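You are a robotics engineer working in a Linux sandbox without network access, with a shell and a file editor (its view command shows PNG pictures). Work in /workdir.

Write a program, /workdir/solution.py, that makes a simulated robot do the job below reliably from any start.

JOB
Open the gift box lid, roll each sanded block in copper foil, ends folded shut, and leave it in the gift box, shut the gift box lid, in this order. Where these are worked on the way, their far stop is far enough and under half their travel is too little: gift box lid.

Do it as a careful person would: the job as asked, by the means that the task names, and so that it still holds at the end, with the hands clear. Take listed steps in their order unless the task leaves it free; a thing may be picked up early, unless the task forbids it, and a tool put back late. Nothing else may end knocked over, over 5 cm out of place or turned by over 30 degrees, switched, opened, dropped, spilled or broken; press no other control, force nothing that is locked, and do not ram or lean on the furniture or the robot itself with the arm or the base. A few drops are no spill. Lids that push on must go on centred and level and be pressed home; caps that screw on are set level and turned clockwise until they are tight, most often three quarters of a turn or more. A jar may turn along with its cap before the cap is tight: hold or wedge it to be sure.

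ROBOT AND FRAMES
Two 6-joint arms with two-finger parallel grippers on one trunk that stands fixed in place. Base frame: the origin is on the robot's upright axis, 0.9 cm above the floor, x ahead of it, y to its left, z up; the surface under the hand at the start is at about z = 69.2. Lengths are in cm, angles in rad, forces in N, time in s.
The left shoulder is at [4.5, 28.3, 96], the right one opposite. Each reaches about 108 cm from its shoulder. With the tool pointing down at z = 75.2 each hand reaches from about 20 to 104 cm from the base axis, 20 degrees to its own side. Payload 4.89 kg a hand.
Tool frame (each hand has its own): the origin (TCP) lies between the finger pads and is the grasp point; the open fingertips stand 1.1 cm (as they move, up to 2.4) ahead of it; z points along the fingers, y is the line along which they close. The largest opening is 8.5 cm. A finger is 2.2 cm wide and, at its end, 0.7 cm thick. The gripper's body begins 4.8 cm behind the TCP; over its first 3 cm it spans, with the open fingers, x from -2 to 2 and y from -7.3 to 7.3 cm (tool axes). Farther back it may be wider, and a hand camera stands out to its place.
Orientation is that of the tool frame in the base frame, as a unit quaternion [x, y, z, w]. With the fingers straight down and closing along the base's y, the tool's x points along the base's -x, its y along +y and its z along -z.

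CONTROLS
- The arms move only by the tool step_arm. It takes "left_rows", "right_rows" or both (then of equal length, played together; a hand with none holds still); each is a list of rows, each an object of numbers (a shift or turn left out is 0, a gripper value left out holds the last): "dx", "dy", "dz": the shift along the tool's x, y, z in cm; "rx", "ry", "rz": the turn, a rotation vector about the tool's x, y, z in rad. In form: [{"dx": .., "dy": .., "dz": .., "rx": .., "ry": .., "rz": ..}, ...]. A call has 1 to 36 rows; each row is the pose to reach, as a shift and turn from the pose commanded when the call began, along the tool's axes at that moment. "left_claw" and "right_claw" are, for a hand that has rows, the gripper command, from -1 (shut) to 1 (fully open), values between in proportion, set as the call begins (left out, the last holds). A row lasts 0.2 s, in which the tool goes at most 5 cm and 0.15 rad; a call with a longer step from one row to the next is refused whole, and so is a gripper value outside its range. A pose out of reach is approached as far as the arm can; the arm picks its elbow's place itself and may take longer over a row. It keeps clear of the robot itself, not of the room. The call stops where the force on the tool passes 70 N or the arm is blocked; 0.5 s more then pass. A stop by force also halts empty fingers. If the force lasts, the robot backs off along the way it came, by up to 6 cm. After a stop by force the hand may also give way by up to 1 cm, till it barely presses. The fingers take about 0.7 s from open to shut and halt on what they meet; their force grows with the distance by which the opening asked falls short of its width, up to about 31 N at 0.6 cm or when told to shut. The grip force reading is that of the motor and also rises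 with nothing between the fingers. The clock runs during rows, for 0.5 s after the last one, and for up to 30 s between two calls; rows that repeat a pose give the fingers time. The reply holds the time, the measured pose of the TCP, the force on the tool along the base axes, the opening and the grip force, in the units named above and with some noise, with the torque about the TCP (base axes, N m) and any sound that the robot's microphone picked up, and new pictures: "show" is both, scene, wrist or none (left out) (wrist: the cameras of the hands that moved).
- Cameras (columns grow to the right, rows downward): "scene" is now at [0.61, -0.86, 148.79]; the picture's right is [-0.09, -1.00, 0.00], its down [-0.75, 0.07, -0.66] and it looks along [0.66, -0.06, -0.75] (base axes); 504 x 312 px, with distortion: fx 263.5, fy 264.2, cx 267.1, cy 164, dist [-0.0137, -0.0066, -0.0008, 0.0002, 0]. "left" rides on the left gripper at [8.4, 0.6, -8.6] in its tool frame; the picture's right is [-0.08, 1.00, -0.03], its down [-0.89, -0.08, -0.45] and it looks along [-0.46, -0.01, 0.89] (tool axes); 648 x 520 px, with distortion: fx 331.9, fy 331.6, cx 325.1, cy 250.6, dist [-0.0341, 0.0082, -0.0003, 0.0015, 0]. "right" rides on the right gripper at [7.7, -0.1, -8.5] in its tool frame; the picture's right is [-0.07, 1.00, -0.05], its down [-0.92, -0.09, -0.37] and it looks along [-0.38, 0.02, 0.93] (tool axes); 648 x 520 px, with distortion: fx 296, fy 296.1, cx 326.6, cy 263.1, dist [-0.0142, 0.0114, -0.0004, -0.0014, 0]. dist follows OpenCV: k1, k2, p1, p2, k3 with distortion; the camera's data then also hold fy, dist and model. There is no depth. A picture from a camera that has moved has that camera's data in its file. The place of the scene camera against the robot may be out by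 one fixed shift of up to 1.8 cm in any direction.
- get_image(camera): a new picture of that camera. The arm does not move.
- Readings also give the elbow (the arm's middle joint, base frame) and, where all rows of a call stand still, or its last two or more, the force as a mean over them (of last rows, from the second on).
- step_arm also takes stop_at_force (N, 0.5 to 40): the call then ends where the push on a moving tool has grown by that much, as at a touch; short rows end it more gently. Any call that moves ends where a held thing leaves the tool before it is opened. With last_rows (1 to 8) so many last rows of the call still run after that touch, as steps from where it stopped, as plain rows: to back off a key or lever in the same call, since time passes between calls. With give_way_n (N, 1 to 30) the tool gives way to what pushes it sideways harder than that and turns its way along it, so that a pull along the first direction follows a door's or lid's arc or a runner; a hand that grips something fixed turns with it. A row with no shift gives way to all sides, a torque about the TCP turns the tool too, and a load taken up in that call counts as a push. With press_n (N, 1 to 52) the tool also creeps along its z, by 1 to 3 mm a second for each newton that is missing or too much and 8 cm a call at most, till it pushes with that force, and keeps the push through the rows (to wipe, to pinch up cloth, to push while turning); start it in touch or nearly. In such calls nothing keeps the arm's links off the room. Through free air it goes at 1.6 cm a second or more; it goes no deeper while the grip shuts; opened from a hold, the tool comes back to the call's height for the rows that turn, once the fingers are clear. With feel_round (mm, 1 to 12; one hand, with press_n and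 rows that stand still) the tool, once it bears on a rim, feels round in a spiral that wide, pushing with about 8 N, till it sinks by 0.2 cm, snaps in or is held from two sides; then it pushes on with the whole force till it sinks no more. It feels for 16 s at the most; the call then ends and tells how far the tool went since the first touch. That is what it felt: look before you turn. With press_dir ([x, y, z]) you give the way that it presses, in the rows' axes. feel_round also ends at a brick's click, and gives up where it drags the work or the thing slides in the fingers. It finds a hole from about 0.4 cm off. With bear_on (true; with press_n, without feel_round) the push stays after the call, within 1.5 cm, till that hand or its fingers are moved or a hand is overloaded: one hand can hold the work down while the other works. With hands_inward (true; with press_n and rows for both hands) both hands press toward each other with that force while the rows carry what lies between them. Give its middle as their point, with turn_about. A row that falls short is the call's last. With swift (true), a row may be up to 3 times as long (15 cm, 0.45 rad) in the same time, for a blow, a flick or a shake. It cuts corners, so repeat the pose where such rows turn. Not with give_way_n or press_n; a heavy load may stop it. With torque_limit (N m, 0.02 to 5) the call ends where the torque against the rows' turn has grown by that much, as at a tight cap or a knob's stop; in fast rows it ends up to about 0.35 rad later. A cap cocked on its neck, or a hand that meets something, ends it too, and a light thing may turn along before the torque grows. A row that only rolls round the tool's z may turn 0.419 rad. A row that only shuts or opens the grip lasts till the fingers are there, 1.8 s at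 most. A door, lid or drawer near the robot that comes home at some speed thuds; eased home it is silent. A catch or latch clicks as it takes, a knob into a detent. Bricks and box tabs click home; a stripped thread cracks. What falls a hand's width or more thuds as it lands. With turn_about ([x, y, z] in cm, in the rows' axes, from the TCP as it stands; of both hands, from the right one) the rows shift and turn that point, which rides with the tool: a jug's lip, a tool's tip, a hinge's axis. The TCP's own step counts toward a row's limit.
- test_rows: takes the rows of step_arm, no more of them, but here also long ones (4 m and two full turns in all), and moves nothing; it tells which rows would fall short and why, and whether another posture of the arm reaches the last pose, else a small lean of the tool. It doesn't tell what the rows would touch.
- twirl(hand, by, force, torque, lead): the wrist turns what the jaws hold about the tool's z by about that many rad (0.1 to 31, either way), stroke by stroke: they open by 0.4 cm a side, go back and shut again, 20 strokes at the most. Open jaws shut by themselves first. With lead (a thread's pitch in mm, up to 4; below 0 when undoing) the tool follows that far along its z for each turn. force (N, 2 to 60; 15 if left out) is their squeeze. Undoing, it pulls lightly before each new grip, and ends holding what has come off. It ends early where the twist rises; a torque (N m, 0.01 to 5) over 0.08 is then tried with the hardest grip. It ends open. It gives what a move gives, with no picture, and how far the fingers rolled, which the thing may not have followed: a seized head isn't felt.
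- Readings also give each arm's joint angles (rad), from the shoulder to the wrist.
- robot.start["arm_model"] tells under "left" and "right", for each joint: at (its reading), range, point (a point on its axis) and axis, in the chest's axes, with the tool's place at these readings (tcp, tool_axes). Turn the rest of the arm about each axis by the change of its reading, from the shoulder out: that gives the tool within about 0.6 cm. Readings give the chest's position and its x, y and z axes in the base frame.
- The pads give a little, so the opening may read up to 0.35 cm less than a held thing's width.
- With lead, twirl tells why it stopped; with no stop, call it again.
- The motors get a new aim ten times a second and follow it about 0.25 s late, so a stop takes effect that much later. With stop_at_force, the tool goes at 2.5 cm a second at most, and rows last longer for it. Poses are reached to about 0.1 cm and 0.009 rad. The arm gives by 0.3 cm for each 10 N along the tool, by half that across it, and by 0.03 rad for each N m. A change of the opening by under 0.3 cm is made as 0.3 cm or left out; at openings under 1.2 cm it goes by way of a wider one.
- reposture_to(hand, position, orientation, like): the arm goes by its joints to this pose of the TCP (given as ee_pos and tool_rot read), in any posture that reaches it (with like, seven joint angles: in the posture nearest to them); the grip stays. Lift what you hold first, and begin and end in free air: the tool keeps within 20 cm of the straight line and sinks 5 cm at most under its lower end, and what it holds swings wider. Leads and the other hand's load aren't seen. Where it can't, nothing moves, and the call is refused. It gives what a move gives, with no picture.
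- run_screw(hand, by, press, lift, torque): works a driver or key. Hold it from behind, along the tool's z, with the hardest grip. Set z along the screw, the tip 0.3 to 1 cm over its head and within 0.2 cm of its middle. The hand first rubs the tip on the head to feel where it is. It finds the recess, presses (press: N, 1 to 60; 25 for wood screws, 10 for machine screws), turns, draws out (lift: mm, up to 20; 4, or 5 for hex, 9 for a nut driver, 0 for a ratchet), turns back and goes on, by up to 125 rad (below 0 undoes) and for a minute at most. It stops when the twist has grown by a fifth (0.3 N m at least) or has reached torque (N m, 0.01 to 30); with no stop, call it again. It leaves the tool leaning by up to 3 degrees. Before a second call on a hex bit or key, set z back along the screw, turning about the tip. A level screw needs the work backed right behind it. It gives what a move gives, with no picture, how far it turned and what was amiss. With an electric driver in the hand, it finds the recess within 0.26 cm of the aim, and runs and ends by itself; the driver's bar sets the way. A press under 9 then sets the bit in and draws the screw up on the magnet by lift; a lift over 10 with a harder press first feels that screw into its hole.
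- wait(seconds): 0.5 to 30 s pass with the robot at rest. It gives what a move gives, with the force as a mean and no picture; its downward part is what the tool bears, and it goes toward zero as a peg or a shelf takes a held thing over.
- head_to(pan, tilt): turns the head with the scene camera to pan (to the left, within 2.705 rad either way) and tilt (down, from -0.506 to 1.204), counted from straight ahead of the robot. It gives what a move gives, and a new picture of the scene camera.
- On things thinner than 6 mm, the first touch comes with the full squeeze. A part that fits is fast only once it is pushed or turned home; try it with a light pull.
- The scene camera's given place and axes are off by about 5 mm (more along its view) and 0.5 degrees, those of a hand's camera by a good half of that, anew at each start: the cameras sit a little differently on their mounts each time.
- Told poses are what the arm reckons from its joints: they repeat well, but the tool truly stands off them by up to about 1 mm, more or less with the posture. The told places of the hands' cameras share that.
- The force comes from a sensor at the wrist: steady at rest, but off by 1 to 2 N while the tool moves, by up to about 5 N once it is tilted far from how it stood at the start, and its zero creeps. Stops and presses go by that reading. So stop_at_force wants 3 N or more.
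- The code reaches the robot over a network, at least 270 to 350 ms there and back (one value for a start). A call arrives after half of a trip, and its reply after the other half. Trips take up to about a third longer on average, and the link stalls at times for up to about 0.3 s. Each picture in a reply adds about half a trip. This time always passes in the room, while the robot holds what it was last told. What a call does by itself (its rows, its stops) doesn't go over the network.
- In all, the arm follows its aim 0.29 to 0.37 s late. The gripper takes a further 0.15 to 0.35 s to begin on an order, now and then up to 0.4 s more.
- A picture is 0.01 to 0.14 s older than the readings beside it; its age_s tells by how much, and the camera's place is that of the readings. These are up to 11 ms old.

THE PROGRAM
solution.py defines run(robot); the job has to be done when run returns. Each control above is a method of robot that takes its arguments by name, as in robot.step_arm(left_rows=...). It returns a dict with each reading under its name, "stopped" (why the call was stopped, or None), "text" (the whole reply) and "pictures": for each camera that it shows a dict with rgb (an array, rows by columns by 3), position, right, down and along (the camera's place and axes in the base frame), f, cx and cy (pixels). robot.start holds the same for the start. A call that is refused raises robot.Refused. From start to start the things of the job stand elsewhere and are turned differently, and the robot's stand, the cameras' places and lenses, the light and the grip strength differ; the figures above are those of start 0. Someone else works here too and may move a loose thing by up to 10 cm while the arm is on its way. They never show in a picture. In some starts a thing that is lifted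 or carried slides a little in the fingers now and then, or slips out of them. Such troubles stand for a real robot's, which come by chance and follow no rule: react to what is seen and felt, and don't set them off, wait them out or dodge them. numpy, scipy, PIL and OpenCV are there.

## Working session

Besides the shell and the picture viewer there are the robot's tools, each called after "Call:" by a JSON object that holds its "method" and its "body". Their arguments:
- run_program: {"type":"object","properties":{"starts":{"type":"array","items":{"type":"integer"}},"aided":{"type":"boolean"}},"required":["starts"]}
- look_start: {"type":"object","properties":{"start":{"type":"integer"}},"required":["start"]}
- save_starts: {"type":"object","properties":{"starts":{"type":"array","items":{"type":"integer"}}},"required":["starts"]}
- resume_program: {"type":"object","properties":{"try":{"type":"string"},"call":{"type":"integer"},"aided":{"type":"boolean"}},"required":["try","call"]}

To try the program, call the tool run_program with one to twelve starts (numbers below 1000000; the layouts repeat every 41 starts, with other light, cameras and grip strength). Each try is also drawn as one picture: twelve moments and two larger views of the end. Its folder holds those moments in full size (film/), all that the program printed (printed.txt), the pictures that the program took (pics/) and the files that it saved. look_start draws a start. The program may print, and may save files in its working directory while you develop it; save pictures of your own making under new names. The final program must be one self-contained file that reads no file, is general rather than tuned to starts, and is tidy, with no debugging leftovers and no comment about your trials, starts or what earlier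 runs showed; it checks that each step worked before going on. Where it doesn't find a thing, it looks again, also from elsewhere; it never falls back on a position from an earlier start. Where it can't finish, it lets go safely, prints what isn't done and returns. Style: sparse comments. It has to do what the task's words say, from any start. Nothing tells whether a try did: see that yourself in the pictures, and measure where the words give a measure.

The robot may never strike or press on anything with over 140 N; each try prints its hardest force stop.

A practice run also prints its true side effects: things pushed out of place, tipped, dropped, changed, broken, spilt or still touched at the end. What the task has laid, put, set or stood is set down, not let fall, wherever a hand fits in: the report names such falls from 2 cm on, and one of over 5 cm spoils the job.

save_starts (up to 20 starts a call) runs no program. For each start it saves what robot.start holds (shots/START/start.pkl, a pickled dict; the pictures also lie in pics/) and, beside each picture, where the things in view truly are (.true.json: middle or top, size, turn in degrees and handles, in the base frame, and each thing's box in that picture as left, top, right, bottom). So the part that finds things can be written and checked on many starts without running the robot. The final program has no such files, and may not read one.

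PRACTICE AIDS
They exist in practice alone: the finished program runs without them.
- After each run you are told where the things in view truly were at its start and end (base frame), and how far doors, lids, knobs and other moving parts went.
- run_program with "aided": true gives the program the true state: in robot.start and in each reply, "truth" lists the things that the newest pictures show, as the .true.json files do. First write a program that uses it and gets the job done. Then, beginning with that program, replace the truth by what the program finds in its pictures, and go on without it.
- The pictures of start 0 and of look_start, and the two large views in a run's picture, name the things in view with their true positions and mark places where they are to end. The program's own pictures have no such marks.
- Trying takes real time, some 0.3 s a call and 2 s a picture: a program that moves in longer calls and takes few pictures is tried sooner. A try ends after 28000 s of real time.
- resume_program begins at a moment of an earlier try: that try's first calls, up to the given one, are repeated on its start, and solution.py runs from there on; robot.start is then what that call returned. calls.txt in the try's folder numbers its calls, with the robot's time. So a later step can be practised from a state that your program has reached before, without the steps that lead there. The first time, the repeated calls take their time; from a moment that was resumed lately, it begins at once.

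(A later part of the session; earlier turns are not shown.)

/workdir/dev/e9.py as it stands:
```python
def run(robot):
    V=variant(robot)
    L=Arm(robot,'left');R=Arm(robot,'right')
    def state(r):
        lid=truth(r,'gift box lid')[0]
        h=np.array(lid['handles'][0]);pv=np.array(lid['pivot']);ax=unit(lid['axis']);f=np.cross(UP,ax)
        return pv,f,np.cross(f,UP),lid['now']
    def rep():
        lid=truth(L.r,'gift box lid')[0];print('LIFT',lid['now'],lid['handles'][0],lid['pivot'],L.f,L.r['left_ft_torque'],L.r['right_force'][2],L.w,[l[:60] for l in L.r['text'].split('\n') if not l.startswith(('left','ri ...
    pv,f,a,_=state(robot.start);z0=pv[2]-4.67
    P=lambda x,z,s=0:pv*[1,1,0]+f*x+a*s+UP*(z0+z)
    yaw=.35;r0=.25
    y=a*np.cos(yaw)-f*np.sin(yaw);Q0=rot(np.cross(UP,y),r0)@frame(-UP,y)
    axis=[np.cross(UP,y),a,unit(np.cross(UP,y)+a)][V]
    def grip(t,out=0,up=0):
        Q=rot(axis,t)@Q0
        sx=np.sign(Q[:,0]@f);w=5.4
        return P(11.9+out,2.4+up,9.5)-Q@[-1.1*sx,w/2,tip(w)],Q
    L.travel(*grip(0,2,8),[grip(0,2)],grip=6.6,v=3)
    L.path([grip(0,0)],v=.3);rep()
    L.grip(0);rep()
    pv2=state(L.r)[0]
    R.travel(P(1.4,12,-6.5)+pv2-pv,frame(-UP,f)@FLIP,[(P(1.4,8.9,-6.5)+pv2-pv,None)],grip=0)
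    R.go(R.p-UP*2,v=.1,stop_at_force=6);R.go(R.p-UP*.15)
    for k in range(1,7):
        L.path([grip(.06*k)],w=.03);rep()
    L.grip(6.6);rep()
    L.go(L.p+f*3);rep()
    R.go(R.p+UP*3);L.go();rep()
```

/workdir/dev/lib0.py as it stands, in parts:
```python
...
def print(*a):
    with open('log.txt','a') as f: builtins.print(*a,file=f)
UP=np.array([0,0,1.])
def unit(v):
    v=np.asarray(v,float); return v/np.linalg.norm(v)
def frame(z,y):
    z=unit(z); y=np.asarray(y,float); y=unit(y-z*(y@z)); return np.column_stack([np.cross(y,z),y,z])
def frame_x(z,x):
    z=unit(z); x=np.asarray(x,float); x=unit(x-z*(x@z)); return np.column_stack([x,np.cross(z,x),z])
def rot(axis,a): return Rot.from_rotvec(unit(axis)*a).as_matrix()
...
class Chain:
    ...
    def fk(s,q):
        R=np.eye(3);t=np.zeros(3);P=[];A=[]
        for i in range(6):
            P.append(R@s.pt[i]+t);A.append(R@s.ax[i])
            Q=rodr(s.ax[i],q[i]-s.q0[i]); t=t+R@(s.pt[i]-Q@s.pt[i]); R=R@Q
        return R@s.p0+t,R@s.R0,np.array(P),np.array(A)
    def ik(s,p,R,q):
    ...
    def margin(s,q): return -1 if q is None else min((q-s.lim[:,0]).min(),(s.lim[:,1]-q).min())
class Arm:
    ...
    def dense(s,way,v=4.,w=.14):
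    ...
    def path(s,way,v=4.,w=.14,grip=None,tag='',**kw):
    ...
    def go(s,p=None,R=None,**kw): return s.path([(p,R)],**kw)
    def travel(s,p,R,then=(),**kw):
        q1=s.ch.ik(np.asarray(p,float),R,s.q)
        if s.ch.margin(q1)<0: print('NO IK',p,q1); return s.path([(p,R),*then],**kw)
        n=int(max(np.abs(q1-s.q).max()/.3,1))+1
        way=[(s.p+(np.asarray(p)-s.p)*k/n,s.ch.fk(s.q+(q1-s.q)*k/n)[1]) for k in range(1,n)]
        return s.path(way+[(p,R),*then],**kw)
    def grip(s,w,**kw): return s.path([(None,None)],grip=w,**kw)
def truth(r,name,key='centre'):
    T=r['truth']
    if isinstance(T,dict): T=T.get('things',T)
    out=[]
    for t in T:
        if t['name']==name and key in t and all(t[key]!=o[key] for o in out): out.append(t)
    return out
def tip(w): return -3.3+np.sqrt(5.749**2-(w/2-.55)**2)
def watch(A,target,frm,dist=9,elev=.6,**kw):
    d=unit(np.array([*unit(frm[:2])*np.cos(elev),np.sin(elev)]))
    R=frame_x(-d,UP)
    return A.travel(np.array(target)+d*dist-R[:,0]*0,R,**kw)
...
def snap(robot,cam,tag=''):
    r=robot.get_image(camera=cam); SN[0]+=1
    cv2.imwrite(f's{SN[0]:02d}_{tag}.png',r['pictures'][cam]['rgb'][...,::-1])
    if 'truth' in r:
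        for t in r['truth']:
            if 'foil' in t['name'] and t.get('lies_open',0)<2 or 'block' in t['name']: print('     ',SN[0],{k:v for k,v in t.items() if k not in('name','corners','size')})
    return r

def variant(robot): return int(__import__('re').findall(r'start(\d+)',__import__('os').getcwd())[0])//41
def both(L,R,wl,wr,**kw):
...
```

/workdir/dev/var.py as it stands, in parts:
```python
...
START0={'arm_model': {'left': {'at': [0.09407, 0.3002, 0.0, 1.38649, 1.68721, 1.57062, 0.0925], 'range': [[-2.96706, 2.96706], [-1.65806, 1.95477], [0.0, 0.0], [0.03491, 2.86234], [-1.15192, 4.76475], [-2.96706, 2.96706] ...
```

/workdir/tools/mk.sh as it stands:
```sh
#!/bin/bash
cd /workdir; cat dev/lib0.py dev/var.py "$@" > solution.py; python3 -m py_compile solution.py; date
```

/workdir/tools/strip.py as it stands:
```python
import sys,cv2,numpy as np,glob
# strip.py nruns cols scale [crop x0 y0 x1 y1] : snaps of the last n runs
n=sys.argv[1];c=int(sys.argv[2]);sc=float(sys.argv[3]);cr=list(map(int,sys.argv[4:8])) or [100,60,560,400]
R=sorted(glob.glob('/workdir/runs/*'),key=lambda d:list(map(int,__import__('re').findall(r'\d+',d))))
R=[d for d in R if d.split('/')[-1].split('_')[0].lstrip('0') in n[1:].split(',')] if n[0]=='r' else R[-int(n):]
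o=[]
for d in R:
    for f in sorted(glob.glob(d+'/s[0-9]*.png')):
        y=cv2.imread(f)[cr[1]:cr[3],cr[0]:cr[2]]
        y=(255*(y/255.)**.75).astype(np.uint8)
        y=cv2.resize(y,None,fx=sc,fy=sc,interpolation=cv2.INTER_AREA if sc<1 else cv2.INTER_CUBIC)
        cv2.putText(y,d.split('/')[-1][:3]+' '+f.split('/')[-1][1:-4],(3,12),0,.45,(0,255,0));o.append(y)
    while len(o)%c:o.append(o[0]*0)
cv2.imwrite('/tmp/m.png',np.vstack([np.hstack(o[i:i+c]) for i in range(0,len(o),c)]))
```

View /tmp/m.png

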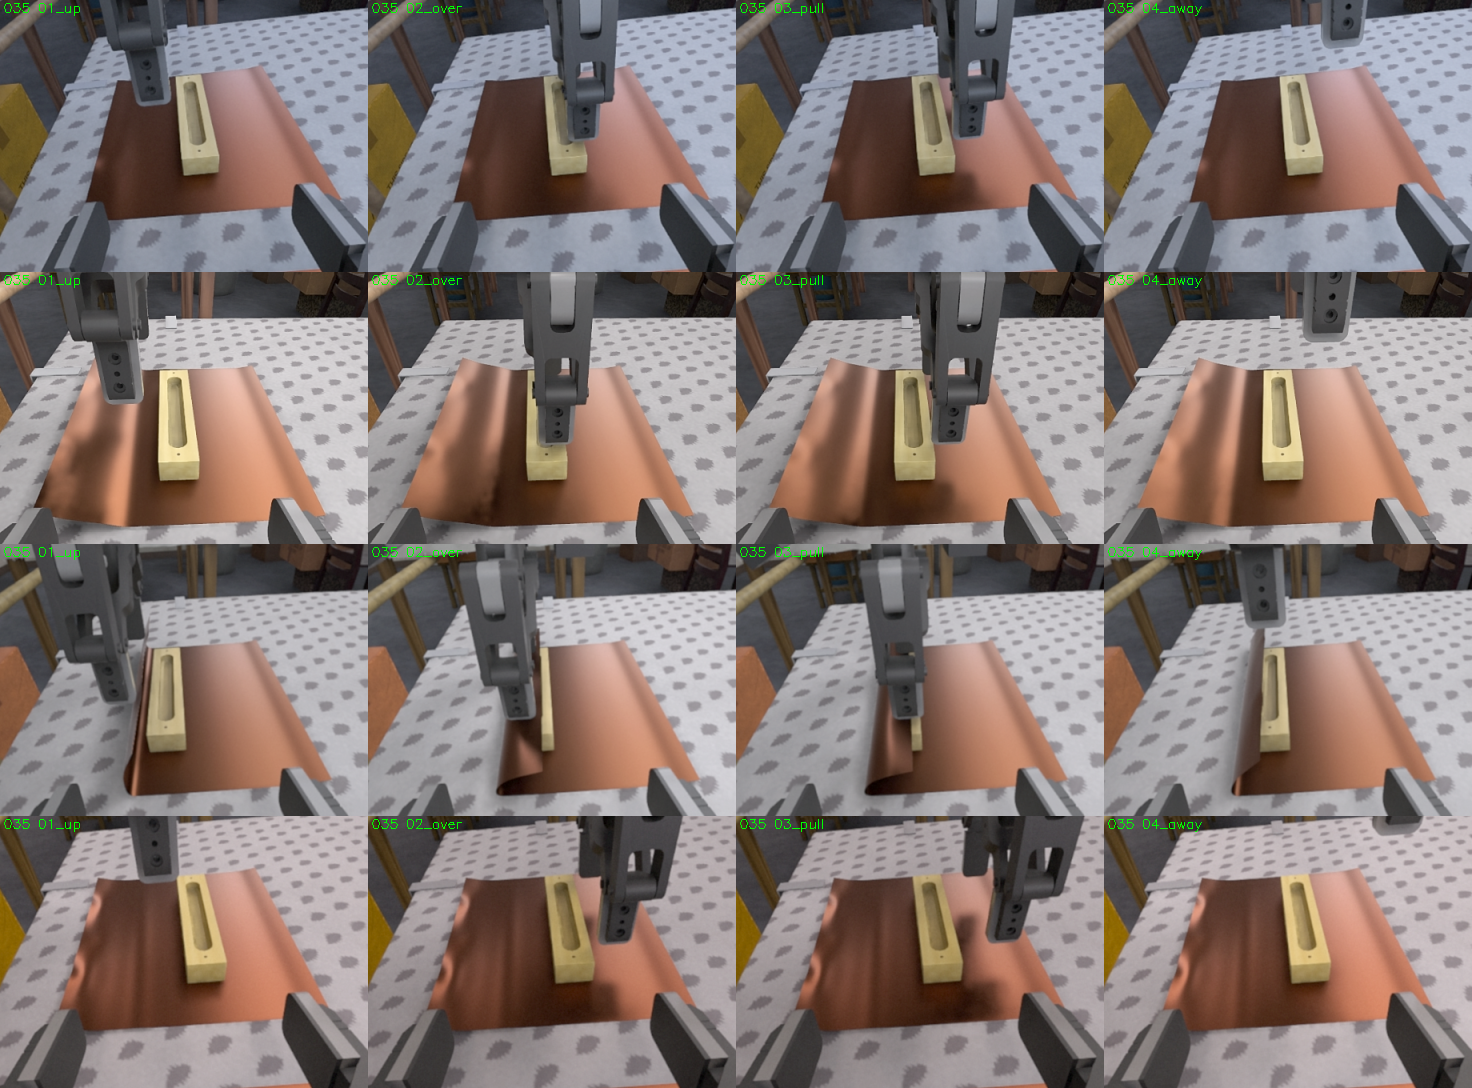

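```bash
cd /workdir
cat > dev/e24.py <<'EOF'
def run(robot):
    V=variant(robot)
    L=Arm(robot,'left');R=Arm(robot,'right')
    F=truth(robot.start,'copper foil sheet')[0];B=truth(robot.start,'sanded block')[0]
    c=np.array(F['own_corners']);u=unit(c[3]-c[0]);a=np.cross(UP,u);e=(c[0]+c[1])/2
    Rd=frame(-UP,u);bl,bw,bh=B['size']
    z0=70.14;e[2]=z0
    y=np.radians(B['yaw']);ba=np.array([np.cos(y),np.sin(y),0]);bc=np.array(B['centre']);bc[2]=z0
    Rb=frame_x(-UP,ba)
    L.travel(bc+UP*10,Rb,[(bc+UP*2.8,None)],grip=4.5)
    L.grip(0)
    x0=[2.3,2.3,3.][V];D=x0+bw/2
    L.path([(bc+UP*8,None),(e+u*D+UP*8,Rd),(e+u*D+UP*2.9,None)])
    L.grip(4)
    watch(R,e+u*4+UP,-a,dist=14,elev=.3)
    P=lambda x,z:e+u*x+UP*z
    w=x0+bw+1.2;xc=(x0+bw)/2
    L.go(P(D,4));L.go(P(xc,4),grip=w)
    L.go(P(xc,tip(w)+.6),v=1.5)
    L.go(P(xc,tip(w)-.5),v=.1,stop_at_force=3)
    e[2]=L.mp[2]-tip(w);print('table',e[2])
    n=6
    for k in range(1,n+1):
        wk=w+(bw+.3-w)*k/n
        b=[0,.25,.25][V]*[0,0,.4,.8,1,1][k-1]
        Q=rot(a,b)@Rd
        far=P(xc+w/2-min(k,2)*.2,0)
        L.go(far-Q@[0,wk/2+.7,tip(wk)]+u*.7,Q,grip=wk)
        if k in(3,5):snap(robot,'right','close')
    L.go(P(x0+bw/2+.2,tip(bw)+.15),Rd)
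    L.grip(0)
    snap(robot,'right','shut')
    L.go(L.p+UP*4,v=1)
    snap(robot,'right','up')
EOF
tools/mk.sh dev/e24.py
```

```text
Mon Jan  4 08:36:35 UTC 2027
```

Call:
{"method": "run_program", "body": {"starts": [4,45,86], "aided": true}}

```text
start 4: the program ran to its end; ended at 44 s after 22 calls; force stops 0; side effects: roll block is still touched; roll foil is still touched; picture: runs/036_start4/film.png
truly, at the start (base frame, cm): gift box lid middle [87.2, 4.2, 75.5], turned to -0.0 degrees (shut 0.0, open 175.0); gift box top [87.3, 4.1, 70.4], turned -137.0 degrees; copper foil sheet middle [57.5, 11.1, 70.2], its own corners [[48.7, 20.3, 70.4], [49.4, 1.3, 70.4], [66.3, 1.9, 70.4], [65.7, 20.9, 70.4]], 100% lying open; copper foil sheet middle [58.3, -11.9, 70.2], its own corners [[49.5, -2.7, 70.4], [50.1, -21.7, 70.4], [67.1, -21.1, 70.4], [66.5, -2.1, 70.4]], 100% lying open; sanded block middle [71.2, 23.3, 71.0], turned 109.0 degrees; sanded block middle [73.6, -19.3, 71.0], turned -28.0 degrees
truly, at the end (base frame, cm): gift box lid middle [87.2, 4.2, 75.5], turned to -0.0 degrees (shut 0.0, open 175.0); gift box top [87.3, 4.1, 70.4], turned -137.0 degrees; copper foil sheet middle [56.9, 11.0, 71.7], its own corners [[51.0, 20.1, 76.0], [52.7, 2.3, 76.9], [65.1, 1.7, 70.3], [64.5, 20.7, 70.4]], 86% lying open; copper foil sheet middle [58.3, -11.9, 70.2], its own corners [[49.5, -2.7, 70.4], [50.1, -21.7, 70.4], [67.1, -21.1, 70.4], [66.5, -2.1, 70.4]], 100% lying open; sanded block middle [52.9, 10.9, 75.1], turned 92.0 degrees; sanded block middle [73.6, -19.3, 71.0], turned -28.0 degrees; gift box middle [87.1, 4.3, 72.5], turned -137.0 degrees
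truly, parts that move: gift box lid turns from 0 (shut) to 175 (open) degrees: -0 at the start, -0 to -0 on the way, -0 at the end

start 45: the program ran to its end; ended at 41 s after 22 calls; force stops 0; side effects: roll block is still touched; roll foil is still touched; picture: runs/036_start45/film.png
truly, at the start (base frame, cm): gift box lid middle [87.2, 4.2, 75.5], turned to -0.0 degrees (shut 0.0, open 175.0); gift box top [87.3, 4.1, 70.4], turned -137.0 degrees; copper foil sheet middle [57.5, 11.1, 70.2], its own corners [[48.7, 20.3, 70.4], [49.4, 1.3, 70.4], [66.3, 1.9, 70.4], [65.7, 20.9, 70.4]], 100% lying open; copper foil sheet middle [58.3, -11.9, 70.2], its own corners [[49.5, -2.7, 70.4], [50.1, -21.7, 70.4], [67.1, -21.1, 70.4], [66.5, -2.1, 70.4]], 100% lying open; sanded block middle [71.2, 23.3, 71.0], turned 109.0 degrees; sanded block middle [73.6, -19.3, 71.0], turned -28.0 degrees
truly, at the end (base frame, cm): gift box lid middle [87.2, 4.2, 75.5], turned to -0.0 degrees (shut 0.0, open 175.0); gift box top [87.3, 4.1, 70.4], turned -137.0 degrees; copper foil sheet middle [57.1, 11.4, 71.6], its own corners [[51.7, 19.8, 77.1], [52.4, 1.9, 75.4], [65.5, 2.3, 70.4], [64.6, 21.3, 70.3]], 87% lying open; copper foil sheet middle [58.3, -11.9, 70.2], its own corners [[49.5, -2.7, 70.4], [50.1, -21.7, 70.4], [67.1, -21.1, 70.4], [66.5, -2.1, 70.4]], 100% lying open; sanded block middle [52.9, 10.9, 75.1], turned 91.0 degrees; sanded block middle [73.6, -19.3, 71.0], turned -28.0 degrees; gift box middle [87.1, 4.3, 72.5], turned -137.0 degrees
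truly, parts that move: gift box lid turns from 0 (shut) to 175 (open) degrees: -0 at the start, -0 to -0 on the way, -0 at the end

start 86: the program ran to its end; ended at 38 s after 22 calls; force stops 0; side effects: roll block is still touched; picture: runs/036_start86/film.png
truly, at the start (base frame, cm): gift box lid middle [87.2, 4.2, 75.5], turned to -0.0 degrees (shut 0.0, open 175.0); gift box top [87.3, 4.1, 70.4], turned -137.0 degrees; copper foil sheet middle [57.5, 11.1, 70.2], its own corners [[48.7, 20.3, 70.4], [49.4, 1.3, 70.4], [66.3, 1.9, 70.4], [65.7, 20.9, 70.4]], 100% lying open; copper foil sheet middle [58.3, -11.9, 70.2], its own corners [[49.5, -2.7, 70.4], [50.1, -21.7, 70.4], [67.1, -21.1, 70.4], [66.5, -2.1, 70.4]], 100% lying open; sanded block middle [71.2, 23.3, 71.0], turned 109.0 degrees; sanded block middle [73.6, -19.3, 71.0], turned -28.0 degrees
truly, at the end (base frame, cm): gift box lid middle [87.2, 4.2, 75.5], turned to -0.0 degrees (shut 0.0, open 175.0); gift box top [87.3, 4.1, 70.4], turned -137.0 degrees; copper foil sheet middle [57.6, 11.2, 70.5], its own corners [[51.6, 19.7, 73.9], [53.7, 2.9, 73.7], [66.0, 1.9, 70.6], [65.5, 20.9, 70.4]], 86% lying open; copper foil sheet middle [58.3, -11.9, 70.2], its own corners [[49.5, -2.7, 70.4], [50.1, -21.7, 70.4], [67.1, -21.1, 70.4], [66.5, -2.1, 70.4]], 100% lying open; sanded block middle [53.6, 11.0, 75.0], turned 92.0 degrees; sanded block middle [73.6, -19.3, 71.0], turned -28.0 degrees; gift box middle [87.1, 4.3, 72.5], turned -137.0 degrees
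truly, parts that move: gift box lid turns from 0 (shut) to 175 (open) degrees: -0 at the start, -0 to -0 on the way, -0 at the end
```

```bash
cd /workdir; python3 tools/strip.py 3 4 0.8
```

```text
(no output)
```

View /tmp/m.png

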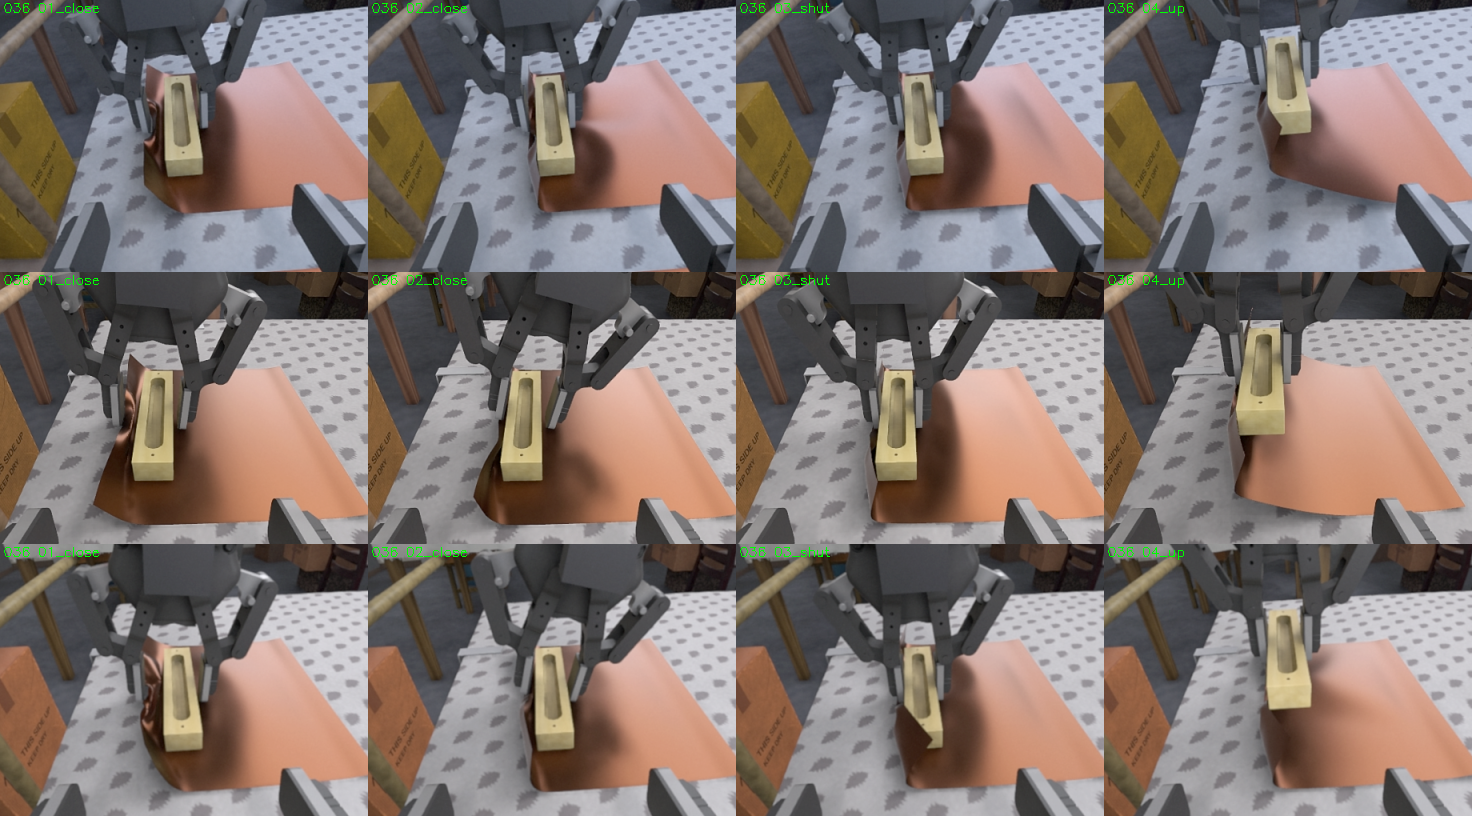

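```bash
cd /workdir; cat > /tmp/k.py <<'EOF'
exec(open('/workdir/dev/lib0.py').read());exec(open('/workdir/dev/var.py').read())
import builtins;pr=builtins.print
np.set_printoptions(precision=2,suppress=True,linewidth=200)
for W,yaw,tilt in(((50,0,92),.6,0),((50,0,92),-.6,0),((48,0,100),0,.45)):
  W=np.array(W,float);a=rot(UP,yaw)@rot([1,0,0],tilt)@[0,1,0];u=unit(np.cross(a,UP));n=np.cross(u,a)
  pr(W,yaw,tilt)
  for side,sg in(('left',1),('right',-1)):
    ch=Chain(START0,side)
    q=ch.q0.copy();p0,R0=ch.fk(q)[:2]
    for ang,d in((0,16),(0,6.4),(-1.57,6.4)):
        R=frame_x(-a*sg,rot(a,ang)@n);p=W+a*sg*d
        rv=Rot.from_matrix(R0.T@R).as_rotvec()
        for k in np.linspace(0,1,30):
            q=ch.ik(p0+(p-p0)*k,R0@Rot.from_rotvec(rv*k).as_matrix(),q)
        p0,R0=p,R
        pr(' ',side,ang,d,q,round(ch.margin(q),2),ch.fk(q)[2][3:].round(0).tolist())
EOF
python3 /tmp/k.py
```

```text
[50.  0. 92.] 0.6 0
  left 0 16 [-0.23  1.07  2.57  5.2   0.37 -3.14] -0.44 [[24.0, 46.0, 82.0], [27.0, 33.0, 82.0], [33.0, 25.0, 92.0]]
  left 0 6.4 [ 0.12  0.95  2.35  4.87  0.72 -3.14] -0.1 [[34.0, 38.0, 82.0], [33.0, 25.0, 82.0], [38.0, 17.0, 92.0]]
  left -1.57 6.4 [0.12 0.95 2.35 4.87 0.72 1.57] -0.1 [[34.0, 38.0, 82.0], [33.0, 25.0, 82.0], [38.0, 17.0, 92.0]]
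  right 0 16 [-0.07  0.88  1.25  0.56  0.67  0.  ] 1.07 [[72.0, -46.0, 102.0], [73.0, -33.0, 102.0], [67.0, -25.0, 92.0]]
  right 0 6.4 [0.05 0.81 1.4  0.64 0.55 0.  ] 1.15 [[68.0, -38.0, 102.0], [67.0, -25.0, 102.0], [62.0, -17.0, 92.0]]
  right -1.57 6.4 [ 0.05  0.81  1.4   0.64  0.55 -1.57] 1.15 [[68.0, -38.0, 102.0], [67.0, -25.0, 102.0], [62.0, -17.0, 92.0]]
[50.  0. 92.] -0.6 0
  left 0 16 [-0.07  0.88  1.25  0.57  0.67  0.  ] 1.07 [[72.0, 46.0, 102.0], [73.0, 33.0, 102.0], [67.0, 25.0, 92.0]]
  left 0 6.4 [0.05 0.81 1.41 0.64 0.55 0.  ] 1.15 [[68.0, 38.0, 102.0], [67.0, 25.0, 102.0], [62.0, 17.0, 92.0]]
  left -1.57 6.4 [ 0.05  0.81  1.41  0.64  0.55 -1.57] 1.15 [[68.0, 38.0, 102.0], [67.0, 25.0, 102.0], [62.0, 17.0, 92.0]]
  right 0 16 [-0.23  1.07  2.57  5.2   0.37 -3.14] -0.44 [[24.0, -46.0, 82.0], [27.0, -33.0, 82.0], [33.0, -25.0, 92.0]]
  right 0 6.4 [ 0.12  0.95  2.35  4.87  0.72 -3.14] -0.1 [[34.0, -38.0, 82.0], [33.0, -25.0, 82.0], [38.0, -17.0, 92.0]]
  right -1.57 6.4 [0.12 0.95 2.35 4.87 0.72 1.57] -0.1 [[34.0, -38.0, 82.0], [33.0, -25.0, 82.0], [38.0, -17.0, 92.0]]
[ 48.   0. 100.] 0 0.45
  left 0 16 [-0.19 -0.1   2.13  1.66  0.48  1.17] 0.73 [[36.0, 47.0, 121.0], [39.0, 34.0, 121.0], [48.0, 27.0, 113.0]]
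  left 0 6.4 [0.02 0.06 2.22 2.33 0.45 1.63] 0.64 [[38.0, 40.0, 113.0], [38.0, 28.0, 113.0], [48.0, 19.0, 109.0]]
  left -1.57 6.4 [0.02 0.06 2.22 2.33 0.45 0.06] 0.64 [[38.0, 40.0, 113.0], [38.0, 28.0, 113.0], [48.0, 19.0, 109.0]]
  right 0 16 [-0.18  0.92  1.81 -0.06  0.48 -1.17] 1.04 [[55.0, -50.0, 86.0], [57.0, -38.0, 86.0], [48.0, -27.0, 87.0]]
  right 0 6.4 [ 0.03  0.94  1.72 -0.53  0.45 -1.63] 0.62 [[58.0, -40.0, 86.0], [58.0, -27.0, 86.0], [48.0, -19.0, 91.0]]
  right -1.57 6.4 [ 0.03  0.94  1.72 -0.53  0.45  3.09] -0.03 [[58.0, -40.0, 86.0], [58.0, -27.0, 86.0], [48.0, -19.0, 91.0]]
```

```bash
cd /workdir; sed -i 's/^for W,yaw,tilt in.*/for W,yaw,tilt in(((56,0,96),.55,.2),((56,-5,96),.5,.2),((56,0,100),.6,0)):/' /tmp/k.py; python3 /tmp/k.py
```

```text
[56.  0. 96.] 0.55 0.2
  left 0 16 [-0.18  0.45  2.59  4.1   0.42  2.67] 0.28 [[28.0, 45.0, 95.0], [31.0, 33.0, 95.0], [41.0, 25.0, 102.0]]
  left 0 6.4 [0.09 0.61 2.33 4.17 0.66 2.88] 0.18 [[38.0, 38.0, 93.0], [37.0, 26.0, 93.0], [45.0, 17.0, 100.0]]
  left -1.57 6.4 [0.09 0.61 2.33 4.17 0.66 1.31] 0.54 [[38.0, 38.0, 93.0], [37.0, 26.0, 93.0], [45.0, 17.0, 100.0]]
  right 0 16 [-0.07  1.11  0.92  0.13  0.65 -0.27] 0.85 [[79.0, -46.0, 97.0], [80.0, -34.0, 97.0], [71.0, -25.0, 90.0]]
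  right 0 6.4 [ 0.05  1.02  1.07  0.12  0.54 -0.35] 0.94 [[76.0, -38.0, 99.0], [76.0, -25.0, 99.0], [67.0, -17.0, 92.0]]
  right -1.57 6.4 [ 0.05  1.02  1.07  0.12  0.54 -1.92] 0.94 [[76.0, -38.0, 99.0], [76.0, -25.0, 99.0], [67.0, -17.0, 92.0]]
[56. -5. 96.] 0.5 0.2
  left 0 16 [-0.03  0.49  2.48  4.12  0.51  2.77] 0.29 [[33.0, 42.0, 95.0], [33.0, 29.0, 95.0], [42.0, 21.0, 102.0]]
  left 0 6.4 [0.19 0.63 2.23 4.13 0.72 2.91] 0.15 [[41.0, 34.0, 93.0], [39.0, 22.0, 93.0], [46.0, 13.0, 100.0]]
  left -1.57 6.4 [0.19 0.63 2.23 4.13 0.72 1.34] 0.63 [[41.0, 34.0, 93.0], [39.0, 22.0, 93.0], [46.0, 13.0, 100.0]]
  right 0 16 [-0.16  1.05  1.05  0.21  0.69 -0.25] 0.9 [[76.0, -53.0, 98.0], [78.0, -40.0, 98.0], [70.0, -31.0, 90.0]]
  right 0 6.4 [-0.04  0.95  1.19  0.2   0.57 -0.32] 1.0 [[74.0, -44.0, 99.0], [74.0, -31.0, 99.0], [66.0, -23.0, 92.0]]
  right -1.57 6.4 [-0.04  0.95  1.19  0.2   0.57 -1.89] 1.0 [[74.0, -44.0, 99.0], [74.0, -31.0, 99.0], [66.0, -23.0, 92.0]]
[ 56.   0. 100.] 0.6 0
  left 0 16 [-0.17  0.68  2.5   4.74  0.43 -3.14] -0.09 [[31.0, 46.0, 90.0], [33.0, 33.0, 90.0], [39.0, 25.0, 100.0]]
  left 0 6.4 [ 0.1   0.7   2.27  4.54  0.7  -3.14] -0.09 [[40.0, 38.0, 90.0], [39.0, 25.0, 90.0], [44.0, 17.0, 100.0]]
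  left -1.57 6.4 [0.1  0.7  2.27 4.54 0.7  1.57] 0.23 [[40.0, 38.0, 90.0], [39.0, 25.0, 90.0], [44.0, 17.0, 100.0]]
  right 0 16 [-0.06  0.94  0.91  0.28  0.66  0.  ] 0.88 [[78.0, -46.0, 110.0], [79.0, -33.0, 110.0], [73.0, -25.0, 100.0]]
  right 0 6.4 [0.05 0.84 1.11 0.38 0.55 0.  ] 1.07 [[74.0, -38.0, 110.0], [73.0, -25.0, 110.0], [68.0, -17.0, 100.0]]
  right -1.57 6.4 [ 0.05  0.84  1.11  0.38  0.55 -1.57] 1.07 [[74.0, -38.0, 110.0], [73.0, -25.0, 110.0], [68.0, -17.0, 100.0]]
```

```bash
cd /workdir; cat > dev/f1.py <<'EOF'
def pinch_up(robot,L,x0=2.3,shift=3.):
    F=truth(robot.start,'copper foil sheet')[0];B=truth(robot.start,'sanded block')[0]
    c=np.array(F['own_corners']);u=unit(c[3]-c[0]);a=np.cross(UP,u);e=(c[0]+c[1])/2
    Rd=frame_x(-UP,a);bl,bw,bh=B['size']
    z0=e[2]-.26;e[2]=z0
    y=np.radians(B['yaw']);ba=np.array([np.cos(y),np.sin(y),0]);bc=np.array(B['centre']);bc[2]=z0
    Rb=frame_x(-UP,ba*np.sign(-ba[0]))
    L.travel(bc+UP*10,Rb,[(bc+UP*2.8,None)],grip=4.5)
    L.grip(0)
    D=x0+bw/2
    L.go(bc+UP*8);L.travel(e+u*D+UP*8,Rd,[(e+u*D+UP*2.9,None)])
    L.grip(4)
    P=lambda x,z,s=0:e+u*x+UP*z+a*s
    w=x0+bw+1.2;xc=(x0+bw)/2
    L.go(P(D,4));L.go(P(xc,4),grip=w)
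    L.go(P(xc,tip(w)+.6),v=1.5)
    L.go(P(xc,tip(w)-.5),v=.1,stop_at_force=3)
    e[2]=L.mp[2]-tip(w);print('table',e[2])
    for k in (1,2,3):
        wk=w-.55*k
        L.go(P(xc+w/2-min(k,2)*.2-wk/2,tip(wk)),grip=wk)
    L.go(L.p+UP*.35,grip=wk+1)
    L.go(P(D-.3,tip(bw)+.35,shift),v=1)
    L.grip(0)
    L.go(L.p+UP*10,v=2)
    return bl,bw,bh
W=np.array([56,0,96.]);A=rot(UP,.55)@rot([1,0,0],.2)@[0,1,0];U=unit(np.cross(A,UP));N=np.cross(U,A)
def ax(sg,d,ang,off=0): return W+A*sg*d+N*off,frame_x(-A*sg,rot(A,ang)@N)
def pics(robot,tag):
    snap(robot,'left',tag);snap(robot,'right',tag)
def wind(robot,L,R,bl,bw,bh,shift,depth=3.,gap=1.3,steps=5):
    H=-np.pi/2;d=bl/2-depth+tip(2.5);wo=np.hypot(bw,bh)+gap
    R.travel(*ax(-1,17,H,-1.5))
    L.travel(W+N*(tip(bw)+.22-bh/2)+A*shift,frame_x(-N,A),v=3)
    R.path([ax(-1,d,H,-1.5)],v=2);snap(robot,'right','in')
    R.go(*ax(-1,d,H),v=1);R.grip(0);snap(robot,'right','shut')
    L.grip(4.5);L.go(L.p+N*5,v=2)
    L.travel(*ax(1,17,H,-1),grip=8.5);L.path([ax(1,d,H,-1),ax(1,d,H)],v=2)
    L.grip(wo)
    R.go(*ax(-1,d,0));L.grip(0);pics(robot,'1')
    arms=[(L,1),(R,-1)]
    for k in range(2,steps+1):
        (h,sh),(w,sw)=arms;arms.reverse()
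        w.grip(wo)
        both(h,w,h.dense([ax(sh,d,0)]),w.dense([ax(sw,d,H)]))
        w.grip(0);pics(robot,str(k))
EOF
cat > dev/e25.py <<'EOF'
def run(robot):
    V=variant(robot)
    L=Arm(robot,'left');R=Arm(robot,'right')
    S=pinch_up(robot,L)
    wind(robot,L,R,*S,3.)
EOF
tools/mk.sh dev/f1.py dev/e25.py
```

```text
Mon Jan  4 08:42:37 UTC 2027
```

Call:
{"method": "run_program", "body": {"starts": [45], "aided": true}}

```text
start 45: the program ran to its end; ended at 100 s after 52 calls; force stops 0; side effects: roll block is still touched; picture: runs/037_start45/film.png
truly, at the start (base frame, cm): gift box lid middle [87.2, 4.2, 75.5], turned to -0.0 degrees (shut 0.0, open 175.0); gift box top [87.3, 4.1, 70.4], turned -137.0 degrees; copper foil sheet middle [57.5, 11.1, 70.2], its own corners [[48.7, 20.3, 70.4], [49.4, 1.3, 70.4], [66.3, 1.9, 70.4], [65.7, 20.9, 70.4]], 100% lying open; copper foil sheet middle [58.3, -11.9, 70.2], its own corners [[49.5, -2.7, 70.4], [50.1, -21.7, 70.4], [67.1, -21.1, 70.4], [66.5, -2.1, 70.4]], 100% lying open; sanded block middle [71.2, 23.3, 71.0], turned 109.0 degrees; sanded block middle [73.6, -19.3, 71.0], turned -28.0 degrees
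truly, at the end (base frame, cm): gift box lid middle [87.2, 4.2, 75.5], turned to -0.0 degrees (shut 0.0, open 175.0); gift box top [87.3, 4.1, 70.4], turned -137.0 degrees; copper foil sheet middle [57.8, 10.8, 70.2], its own corners [[49.7, 20.4, 71.1], [49.3, 1.6, 71.4], [66.0, 1.1, 70.5], [66.5, 20.1, 70.5]], 100% lying open; copper foil sheet middle [58.3, -11.9, 70.2], its own corners [[49.5, -2.7, 70.4], [50.1, -21.7, 70.4], [67.1, -21.1, 70.4], [66.5, -2.1, 70.4]], 100% lying open; sanded block middle [56.3, -0.3, 95.9], turned 121.0 degrees; sanded block middle [73.6, -19.3, 71.0], turned -28.0 degrees; gift box middle [87.1, 4.3, 72.5], turned -137.0 degrees
truly, parts that move: gift box lid turns from 0 (shut) to 175 (open) degrees: -0 at the start, -0 to -0 on the way, -0 at the end
```

```bash
cd /workdir; python3 tools/strip.py 1 4 0.6 0 0 648 520; grep -v "^      " runs/037*/log.txt | tail -42 | cut -c1-170
```

```text
[11.7] left  p=[52.67 10.96 73.05] err=[0.02 0.03 0.01] f=[ 0.   0.2 -0.3] w=4.05 gf=0.1 stop= 
[13.0] left  p=[52.66 10.95 74.12] err=[ 0.01  0.02 -0.02] f=[-0.3 -0.5 -0.4] w=4.05 gf=0.1 stop= 
[14.9] left  p=[51.54 10.91 74.1 ] err=[ 0.04  0.02 -0.04] f=[ 0.8  0.2 -0.3] w=6.12 gf=0.1 stop= 
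[16.3] left  p=[51.46 10.9  72.64] err=[-0.04  0.01  0.02] f=[ 0.  -0.3  0.1] w=6.12 gf=0.0 stop= 
   TEXT ["stopped in row 8 (left hand): the force on the tool changed by as much as was asked; the commanded pose now lies on the row's line, as far along as the tool got
[18.8] left  p=[51.46 10.87 72.07] err=[-0.04 -0.02  0.55] f=[-0.1  0.1  1. ] w=6.12 gf=0.1 stop=stopped in row 8 (left hand): the force on the tool changed by as much as
table 70.19303167867524
[20.7] left  p=[51.58 10.86 72.21] err=[ 0.01 -0.03  0.02] f=[0.  0.5 0.7] w=5.52 gf=0.6 stop= 
[22.7] left  p=[51.69 10.97 72.33] err=[0.04 0.08 0.03] f=[ 0.2  0.  -0.1] w=5.04 gf=0.0 stop= 
[24.6] left  p=[51.98 10.93 72.42] err=[0.06 0.03 0.03] f=[-0.1 -0.1  0.2] w=4.44 gf=0.1 stop= 
[26.5] left  p=[51.99 10.91 72.73] err=[ 0.07  0.01 -0.01] f=[ 0.1  0.1 -0.2] w=5.45 gf=0.1 stop= 
[28.4] left  p=[52.24 13.9  72.94] err=[-0.   -0.01 -0.  ] f=[ 0.1 -0.3 -0.2] w=5.45 gf=0.1 stop= 
[30.2] left  p=[52.25 13.91 72.96] err=[ 0.01 -0.    0.02] f=[ 0.3 -0.4 -0.3] w=2.65 gf=37.0 stop= 
[32.2] left  p=[52.2  13.91 82.95] err=[-0.04 -0.    0.01] f=[ 0.  -0.2 -0.6] w=2.65 gf=36.5 stop= 
[37.1] right  p=[ 64.62 -13.96  91.08] err=[ 0.07 -0.01 -0.07] f=[-1.4  1.6  1.1] w=8.53 gf=0.1 stop= 
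[39.9] left  p=[54.56  2.28 98.27] err=[-0.08  0.06 -0.01] f=[ 0.2  0.7 -0.7] w=2.65 gf=36.6 stop= 
[42.2] right  p=[58.68 -4.3  93.46] err=[0.04 0.   0.01] f=[-1.2  1.7  1.9] w=8.53 gf=0.0 stop= 
[44.1] right  p=[58.85 -4.53 94.9 ] err=[ 0.05  0.03 -0.02] f=[-1.7  1.4  1. ] w=8.53 gf=0.0 stop= 
[46.6] right  p=[58.86 -4.51 94.87] err=[ 0.06  0.05 -0.05] f=[-2.1  1.9  1.1] w=1.81 gf=36.9 stop= 
[48.8] left  p=[54.6   2.28 98.26] err=[-0.04  0.06 -0.02] f=[-0.1  0.6 -0.3] w=4.52 gf=0.1 stop= 
[50.4] left  p=[ 55.11   1.45 103.2 ] err=[-0.05  0.08  0.02] f=[-0.1  0.6 -0.6] w=4.52 gf=0.0 stop= 
[55.7] left  p=[47.11 14.39 98.38] err=[-0.08  0.02 -0.02] f=[-0.2 -2.5  1.4] w=8.53 gf=0.1 stop= 
[58.1] left  p=[53.16  4.56 97.07] err=[-0.04  0.   -0.01] f=[ 0.1 -2.3  1.3] w=8.53 gf=0.1 stop= 
[59.9] left  p=[53.15  4.56 97.07] err=[-0.05  0.   -0.01] f=[-0.3 -2.5  1. ] w=4.52 gf=0.0 stop= 
[63.4] right  p=[58.82 -4.54 94.9 ] err=[ 0.02  0.02 -0.02] f=[-1.9  1.3  1.8] w=1.81 gf=36.6 stop= 
[65.2] left  p=[53.15  4.57 97.11] err=[-0.05  0.01  0.03] f=[-0.8 -2.5  3.6] w=2.6 gf=36.7 stop= 
[68.2] right  p=[58.83 -4.55 94.88] err=[ 0.03  0.01 -0.04] f=[-2.   1.2  1.2] w=4.48 gf=0.0 stop= 
[71.6] both left p=[53.14  4.55 97.09] err=[-0.06 -0.01  0.01] f=[-0.3 -2.8  1.4] w=2.6 stop=
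[71.6] both right p=[58.85 -4.54 94.93] err=[0.05 0.02 0.01] f=[-1.2  1.5  1.2] w=4.48 stop=
[73.6] right  p=[58.86 -4.54 94.91] err=[ 0.06  0.02 -0.01] f=[-1.2  1.6  1.1] w=1.81 gf=36.9 stop= 
[76.3] left  p=[53.15  4.56 97.11] err=[-0.05  0.    0.03] f=[-0.3 -2.7  1.7] w=4.52 gf=0.0 stop= 
[79.8] both right p=[58.8  -4.53 94.87] err=[ 0.    0.03 -0.05] f=[-1.6  1.5  1.7] w=1.81 stop=
[79.8] both left p=[53.16  4.59 97.11] err=[-0.04  0.03  0.03] f=[-0.3 -3.1  1.8] w=4.52 stop=
[81.6] left  p=[53.14  4.62 97.03] err=[-0.06  0.06 -0.05] f=[-1.6 -1.5  1.9] w=2.65 gf=37.1 stop= 
[84.5] right  p=[58.83 -4.54 94.9 ] err=[ 0.03  0.02 -0.02] f=[-1.5  0.8  1.9] w=4.48 gf=0.1 stop= 
[88.0] both left p=[53.17  4.58 97.05] err=[-0.03  0.02 -0.03] f=[ 0.  -2.8  1.5] w=2.6 stop=
[88.0] both right p=[58.84 -4.54 94.89] err=[ 0.04  0.02 -0.03] f=[-1.8  1.2  1.1] w=4.48 stop=
[89.8] right  p=[58.83 -4.53 94.9 ] err=[ 0.03  0.03 -0.02] f=[-1.3  1.3  1.8] w=1.81 gf=36.6 stop= 
[92.5] left  p=[53.16  4.61 97.08] err=[-0.04  0.05 -0.  ] f=[-0.3 -2.8  1. ] w=4.44 gf=0.0 stop= 
[96.1] both right p=[58.86 -4.57 94.9 ] err=[ 0.06 -0.01 -0.02] f=[-1.7  2.3  1.4] w=1.81 stop=
[96.1] both left p=[53.17  4.61 97.06] err=[-0.03  0.05 -0.02] f=[-0.5 -2.6  1.2] w=4.44 stop=
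[98.4] left  p=[53.16  4.61 97.07] err=[-0.04  0.05 -0.01] f=[-0.6 -2.8  2.2] w=2.6 gf=37.1 stop= 
```

View /tmp/m.png

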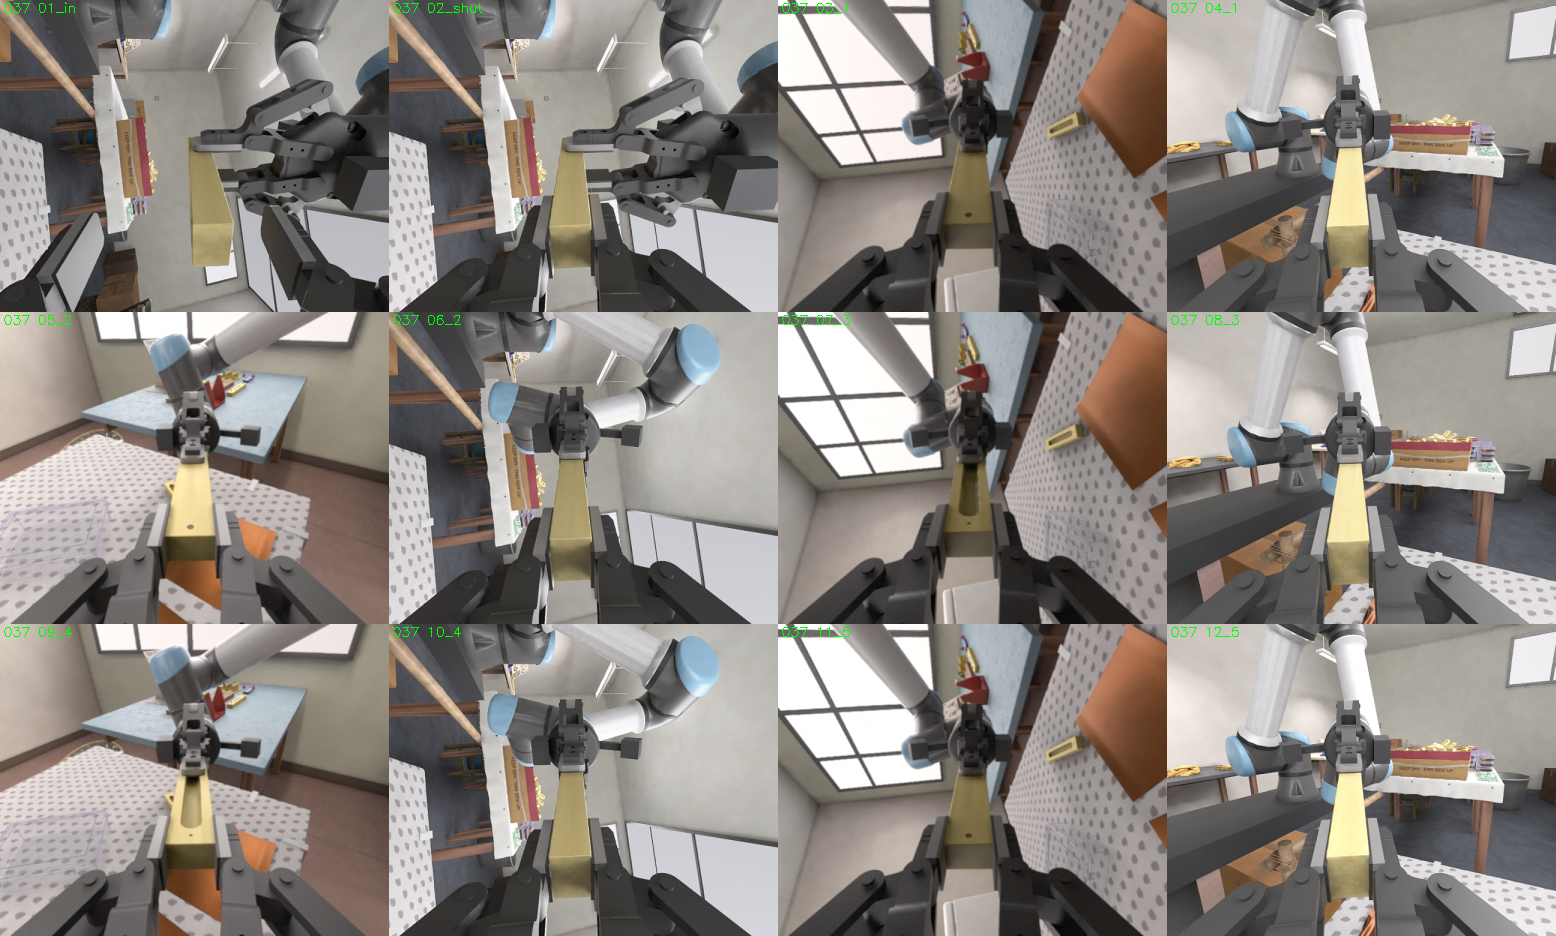

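```bash
cd /workdir; python3 - <<'EOF'
s=open('dev/f1.py').read()
a=s.index("    for k in (1,2,3):");b=s.index("    L.go(L.p+UP*10,v=2)")
s=s[:a]+"""    for k in range(1,7):
        wk=w+(bw+.3-w)*k/6
        L.go(P(xc+w/2-min(k,2)*.2-wk/2,tip(wk)-.12),grip=wk)
    L.grip(0)
    L.go(L.p+UP*.35,grip=wk+1.6)
    L.go(P(D-.3,tip(bw)+.3,shift),v=1)
    L.grip(0)
"""+s[b:]
s=s.replace("snap(robot,'left',tag);snap(robot,'right',tag)","snap(robot,'left',tag);snap(robot,'right',tag)")
open('dev/f1.py','w').write(s)
EOF
tools/mk.sh dev/f1.py dev/e25.py
```

```text
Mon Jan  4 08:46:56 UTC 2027
```

Call:
{"method": "run_program", "body": {"starts": [45], "aided": true}}

```text
start 45: the program ran to its end; ended at 113 s after 56 calls; force stops 0; side effects: none; picture: runs/038_start45/film.png
truly, at the start (base frame, cm): gift box lid middle [87.2, 4.2, 75.5], turned to -0.0 degrees (shut 0.0, open 175.0); gift box top [87.3, 4.1, 70.4], turned -137.0 degrees; copper foil sheet middle [57.5, 11.1, 70.2], its own corners [[48.7, 20.3, 70.4], [49.4, 1.3, 70.4], [66.3, 1.9, 70.4], [65.7, 20.9, 70.4]], 100% lying open; copper foil sheet middle [58.3, -11.9, 70.2], its own corners [[49.5, -2.7, 70.4], [50.1, -21.7, 70.4], [67.1, -21.1, 70.4], [66.5, -2.1, 70.4]], 100% lying open; sanded block middle [71.2, 23.3, 71.0], turned 109.0 degrees; sanded block middle [73.6, -19.3, 71.0], turned -28.0 degrees
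truly, at the end (base frame, cm): gift box lid middle [87.2, 4.2, 75.5], turned to -0.0 degrees (shut 0.0, open 175.0); gift box top [87.3, 4.1, 70.4], turned -137.0 degrees; copper foil sheet middle [56.8, 5.3, 72.2], its own corners [[64.6, 11.0, 72.6], [50.5, 5.8, 75.6], [49.1, -4.1, 72.3], [65.5, 2.1, 73.0]], 68% lying open; copper foil sheet middle [58.3, -11.9, 70.2], its own corners [[49.5, -2.7, 70.1], [50.1, -21.7, 70.4], [67.1, -21.1, 70.4], [66.4, -2.1, 70.4]], 100% lying open; sanded block middle [53.5, -4.7, 71.0], turned -177.0 degrees; sanded block middle [73.6, -19.3, 71.0], turned -28.0 degrees; gift box middle [87.1, 4.3, 72.5], turned -137.0 degrees
truly, parts that move: gift box lid turns from 0 (shut) to 175 (open) degrees: -0 at the start, -0 to -0 on the way, -0 at the end
```

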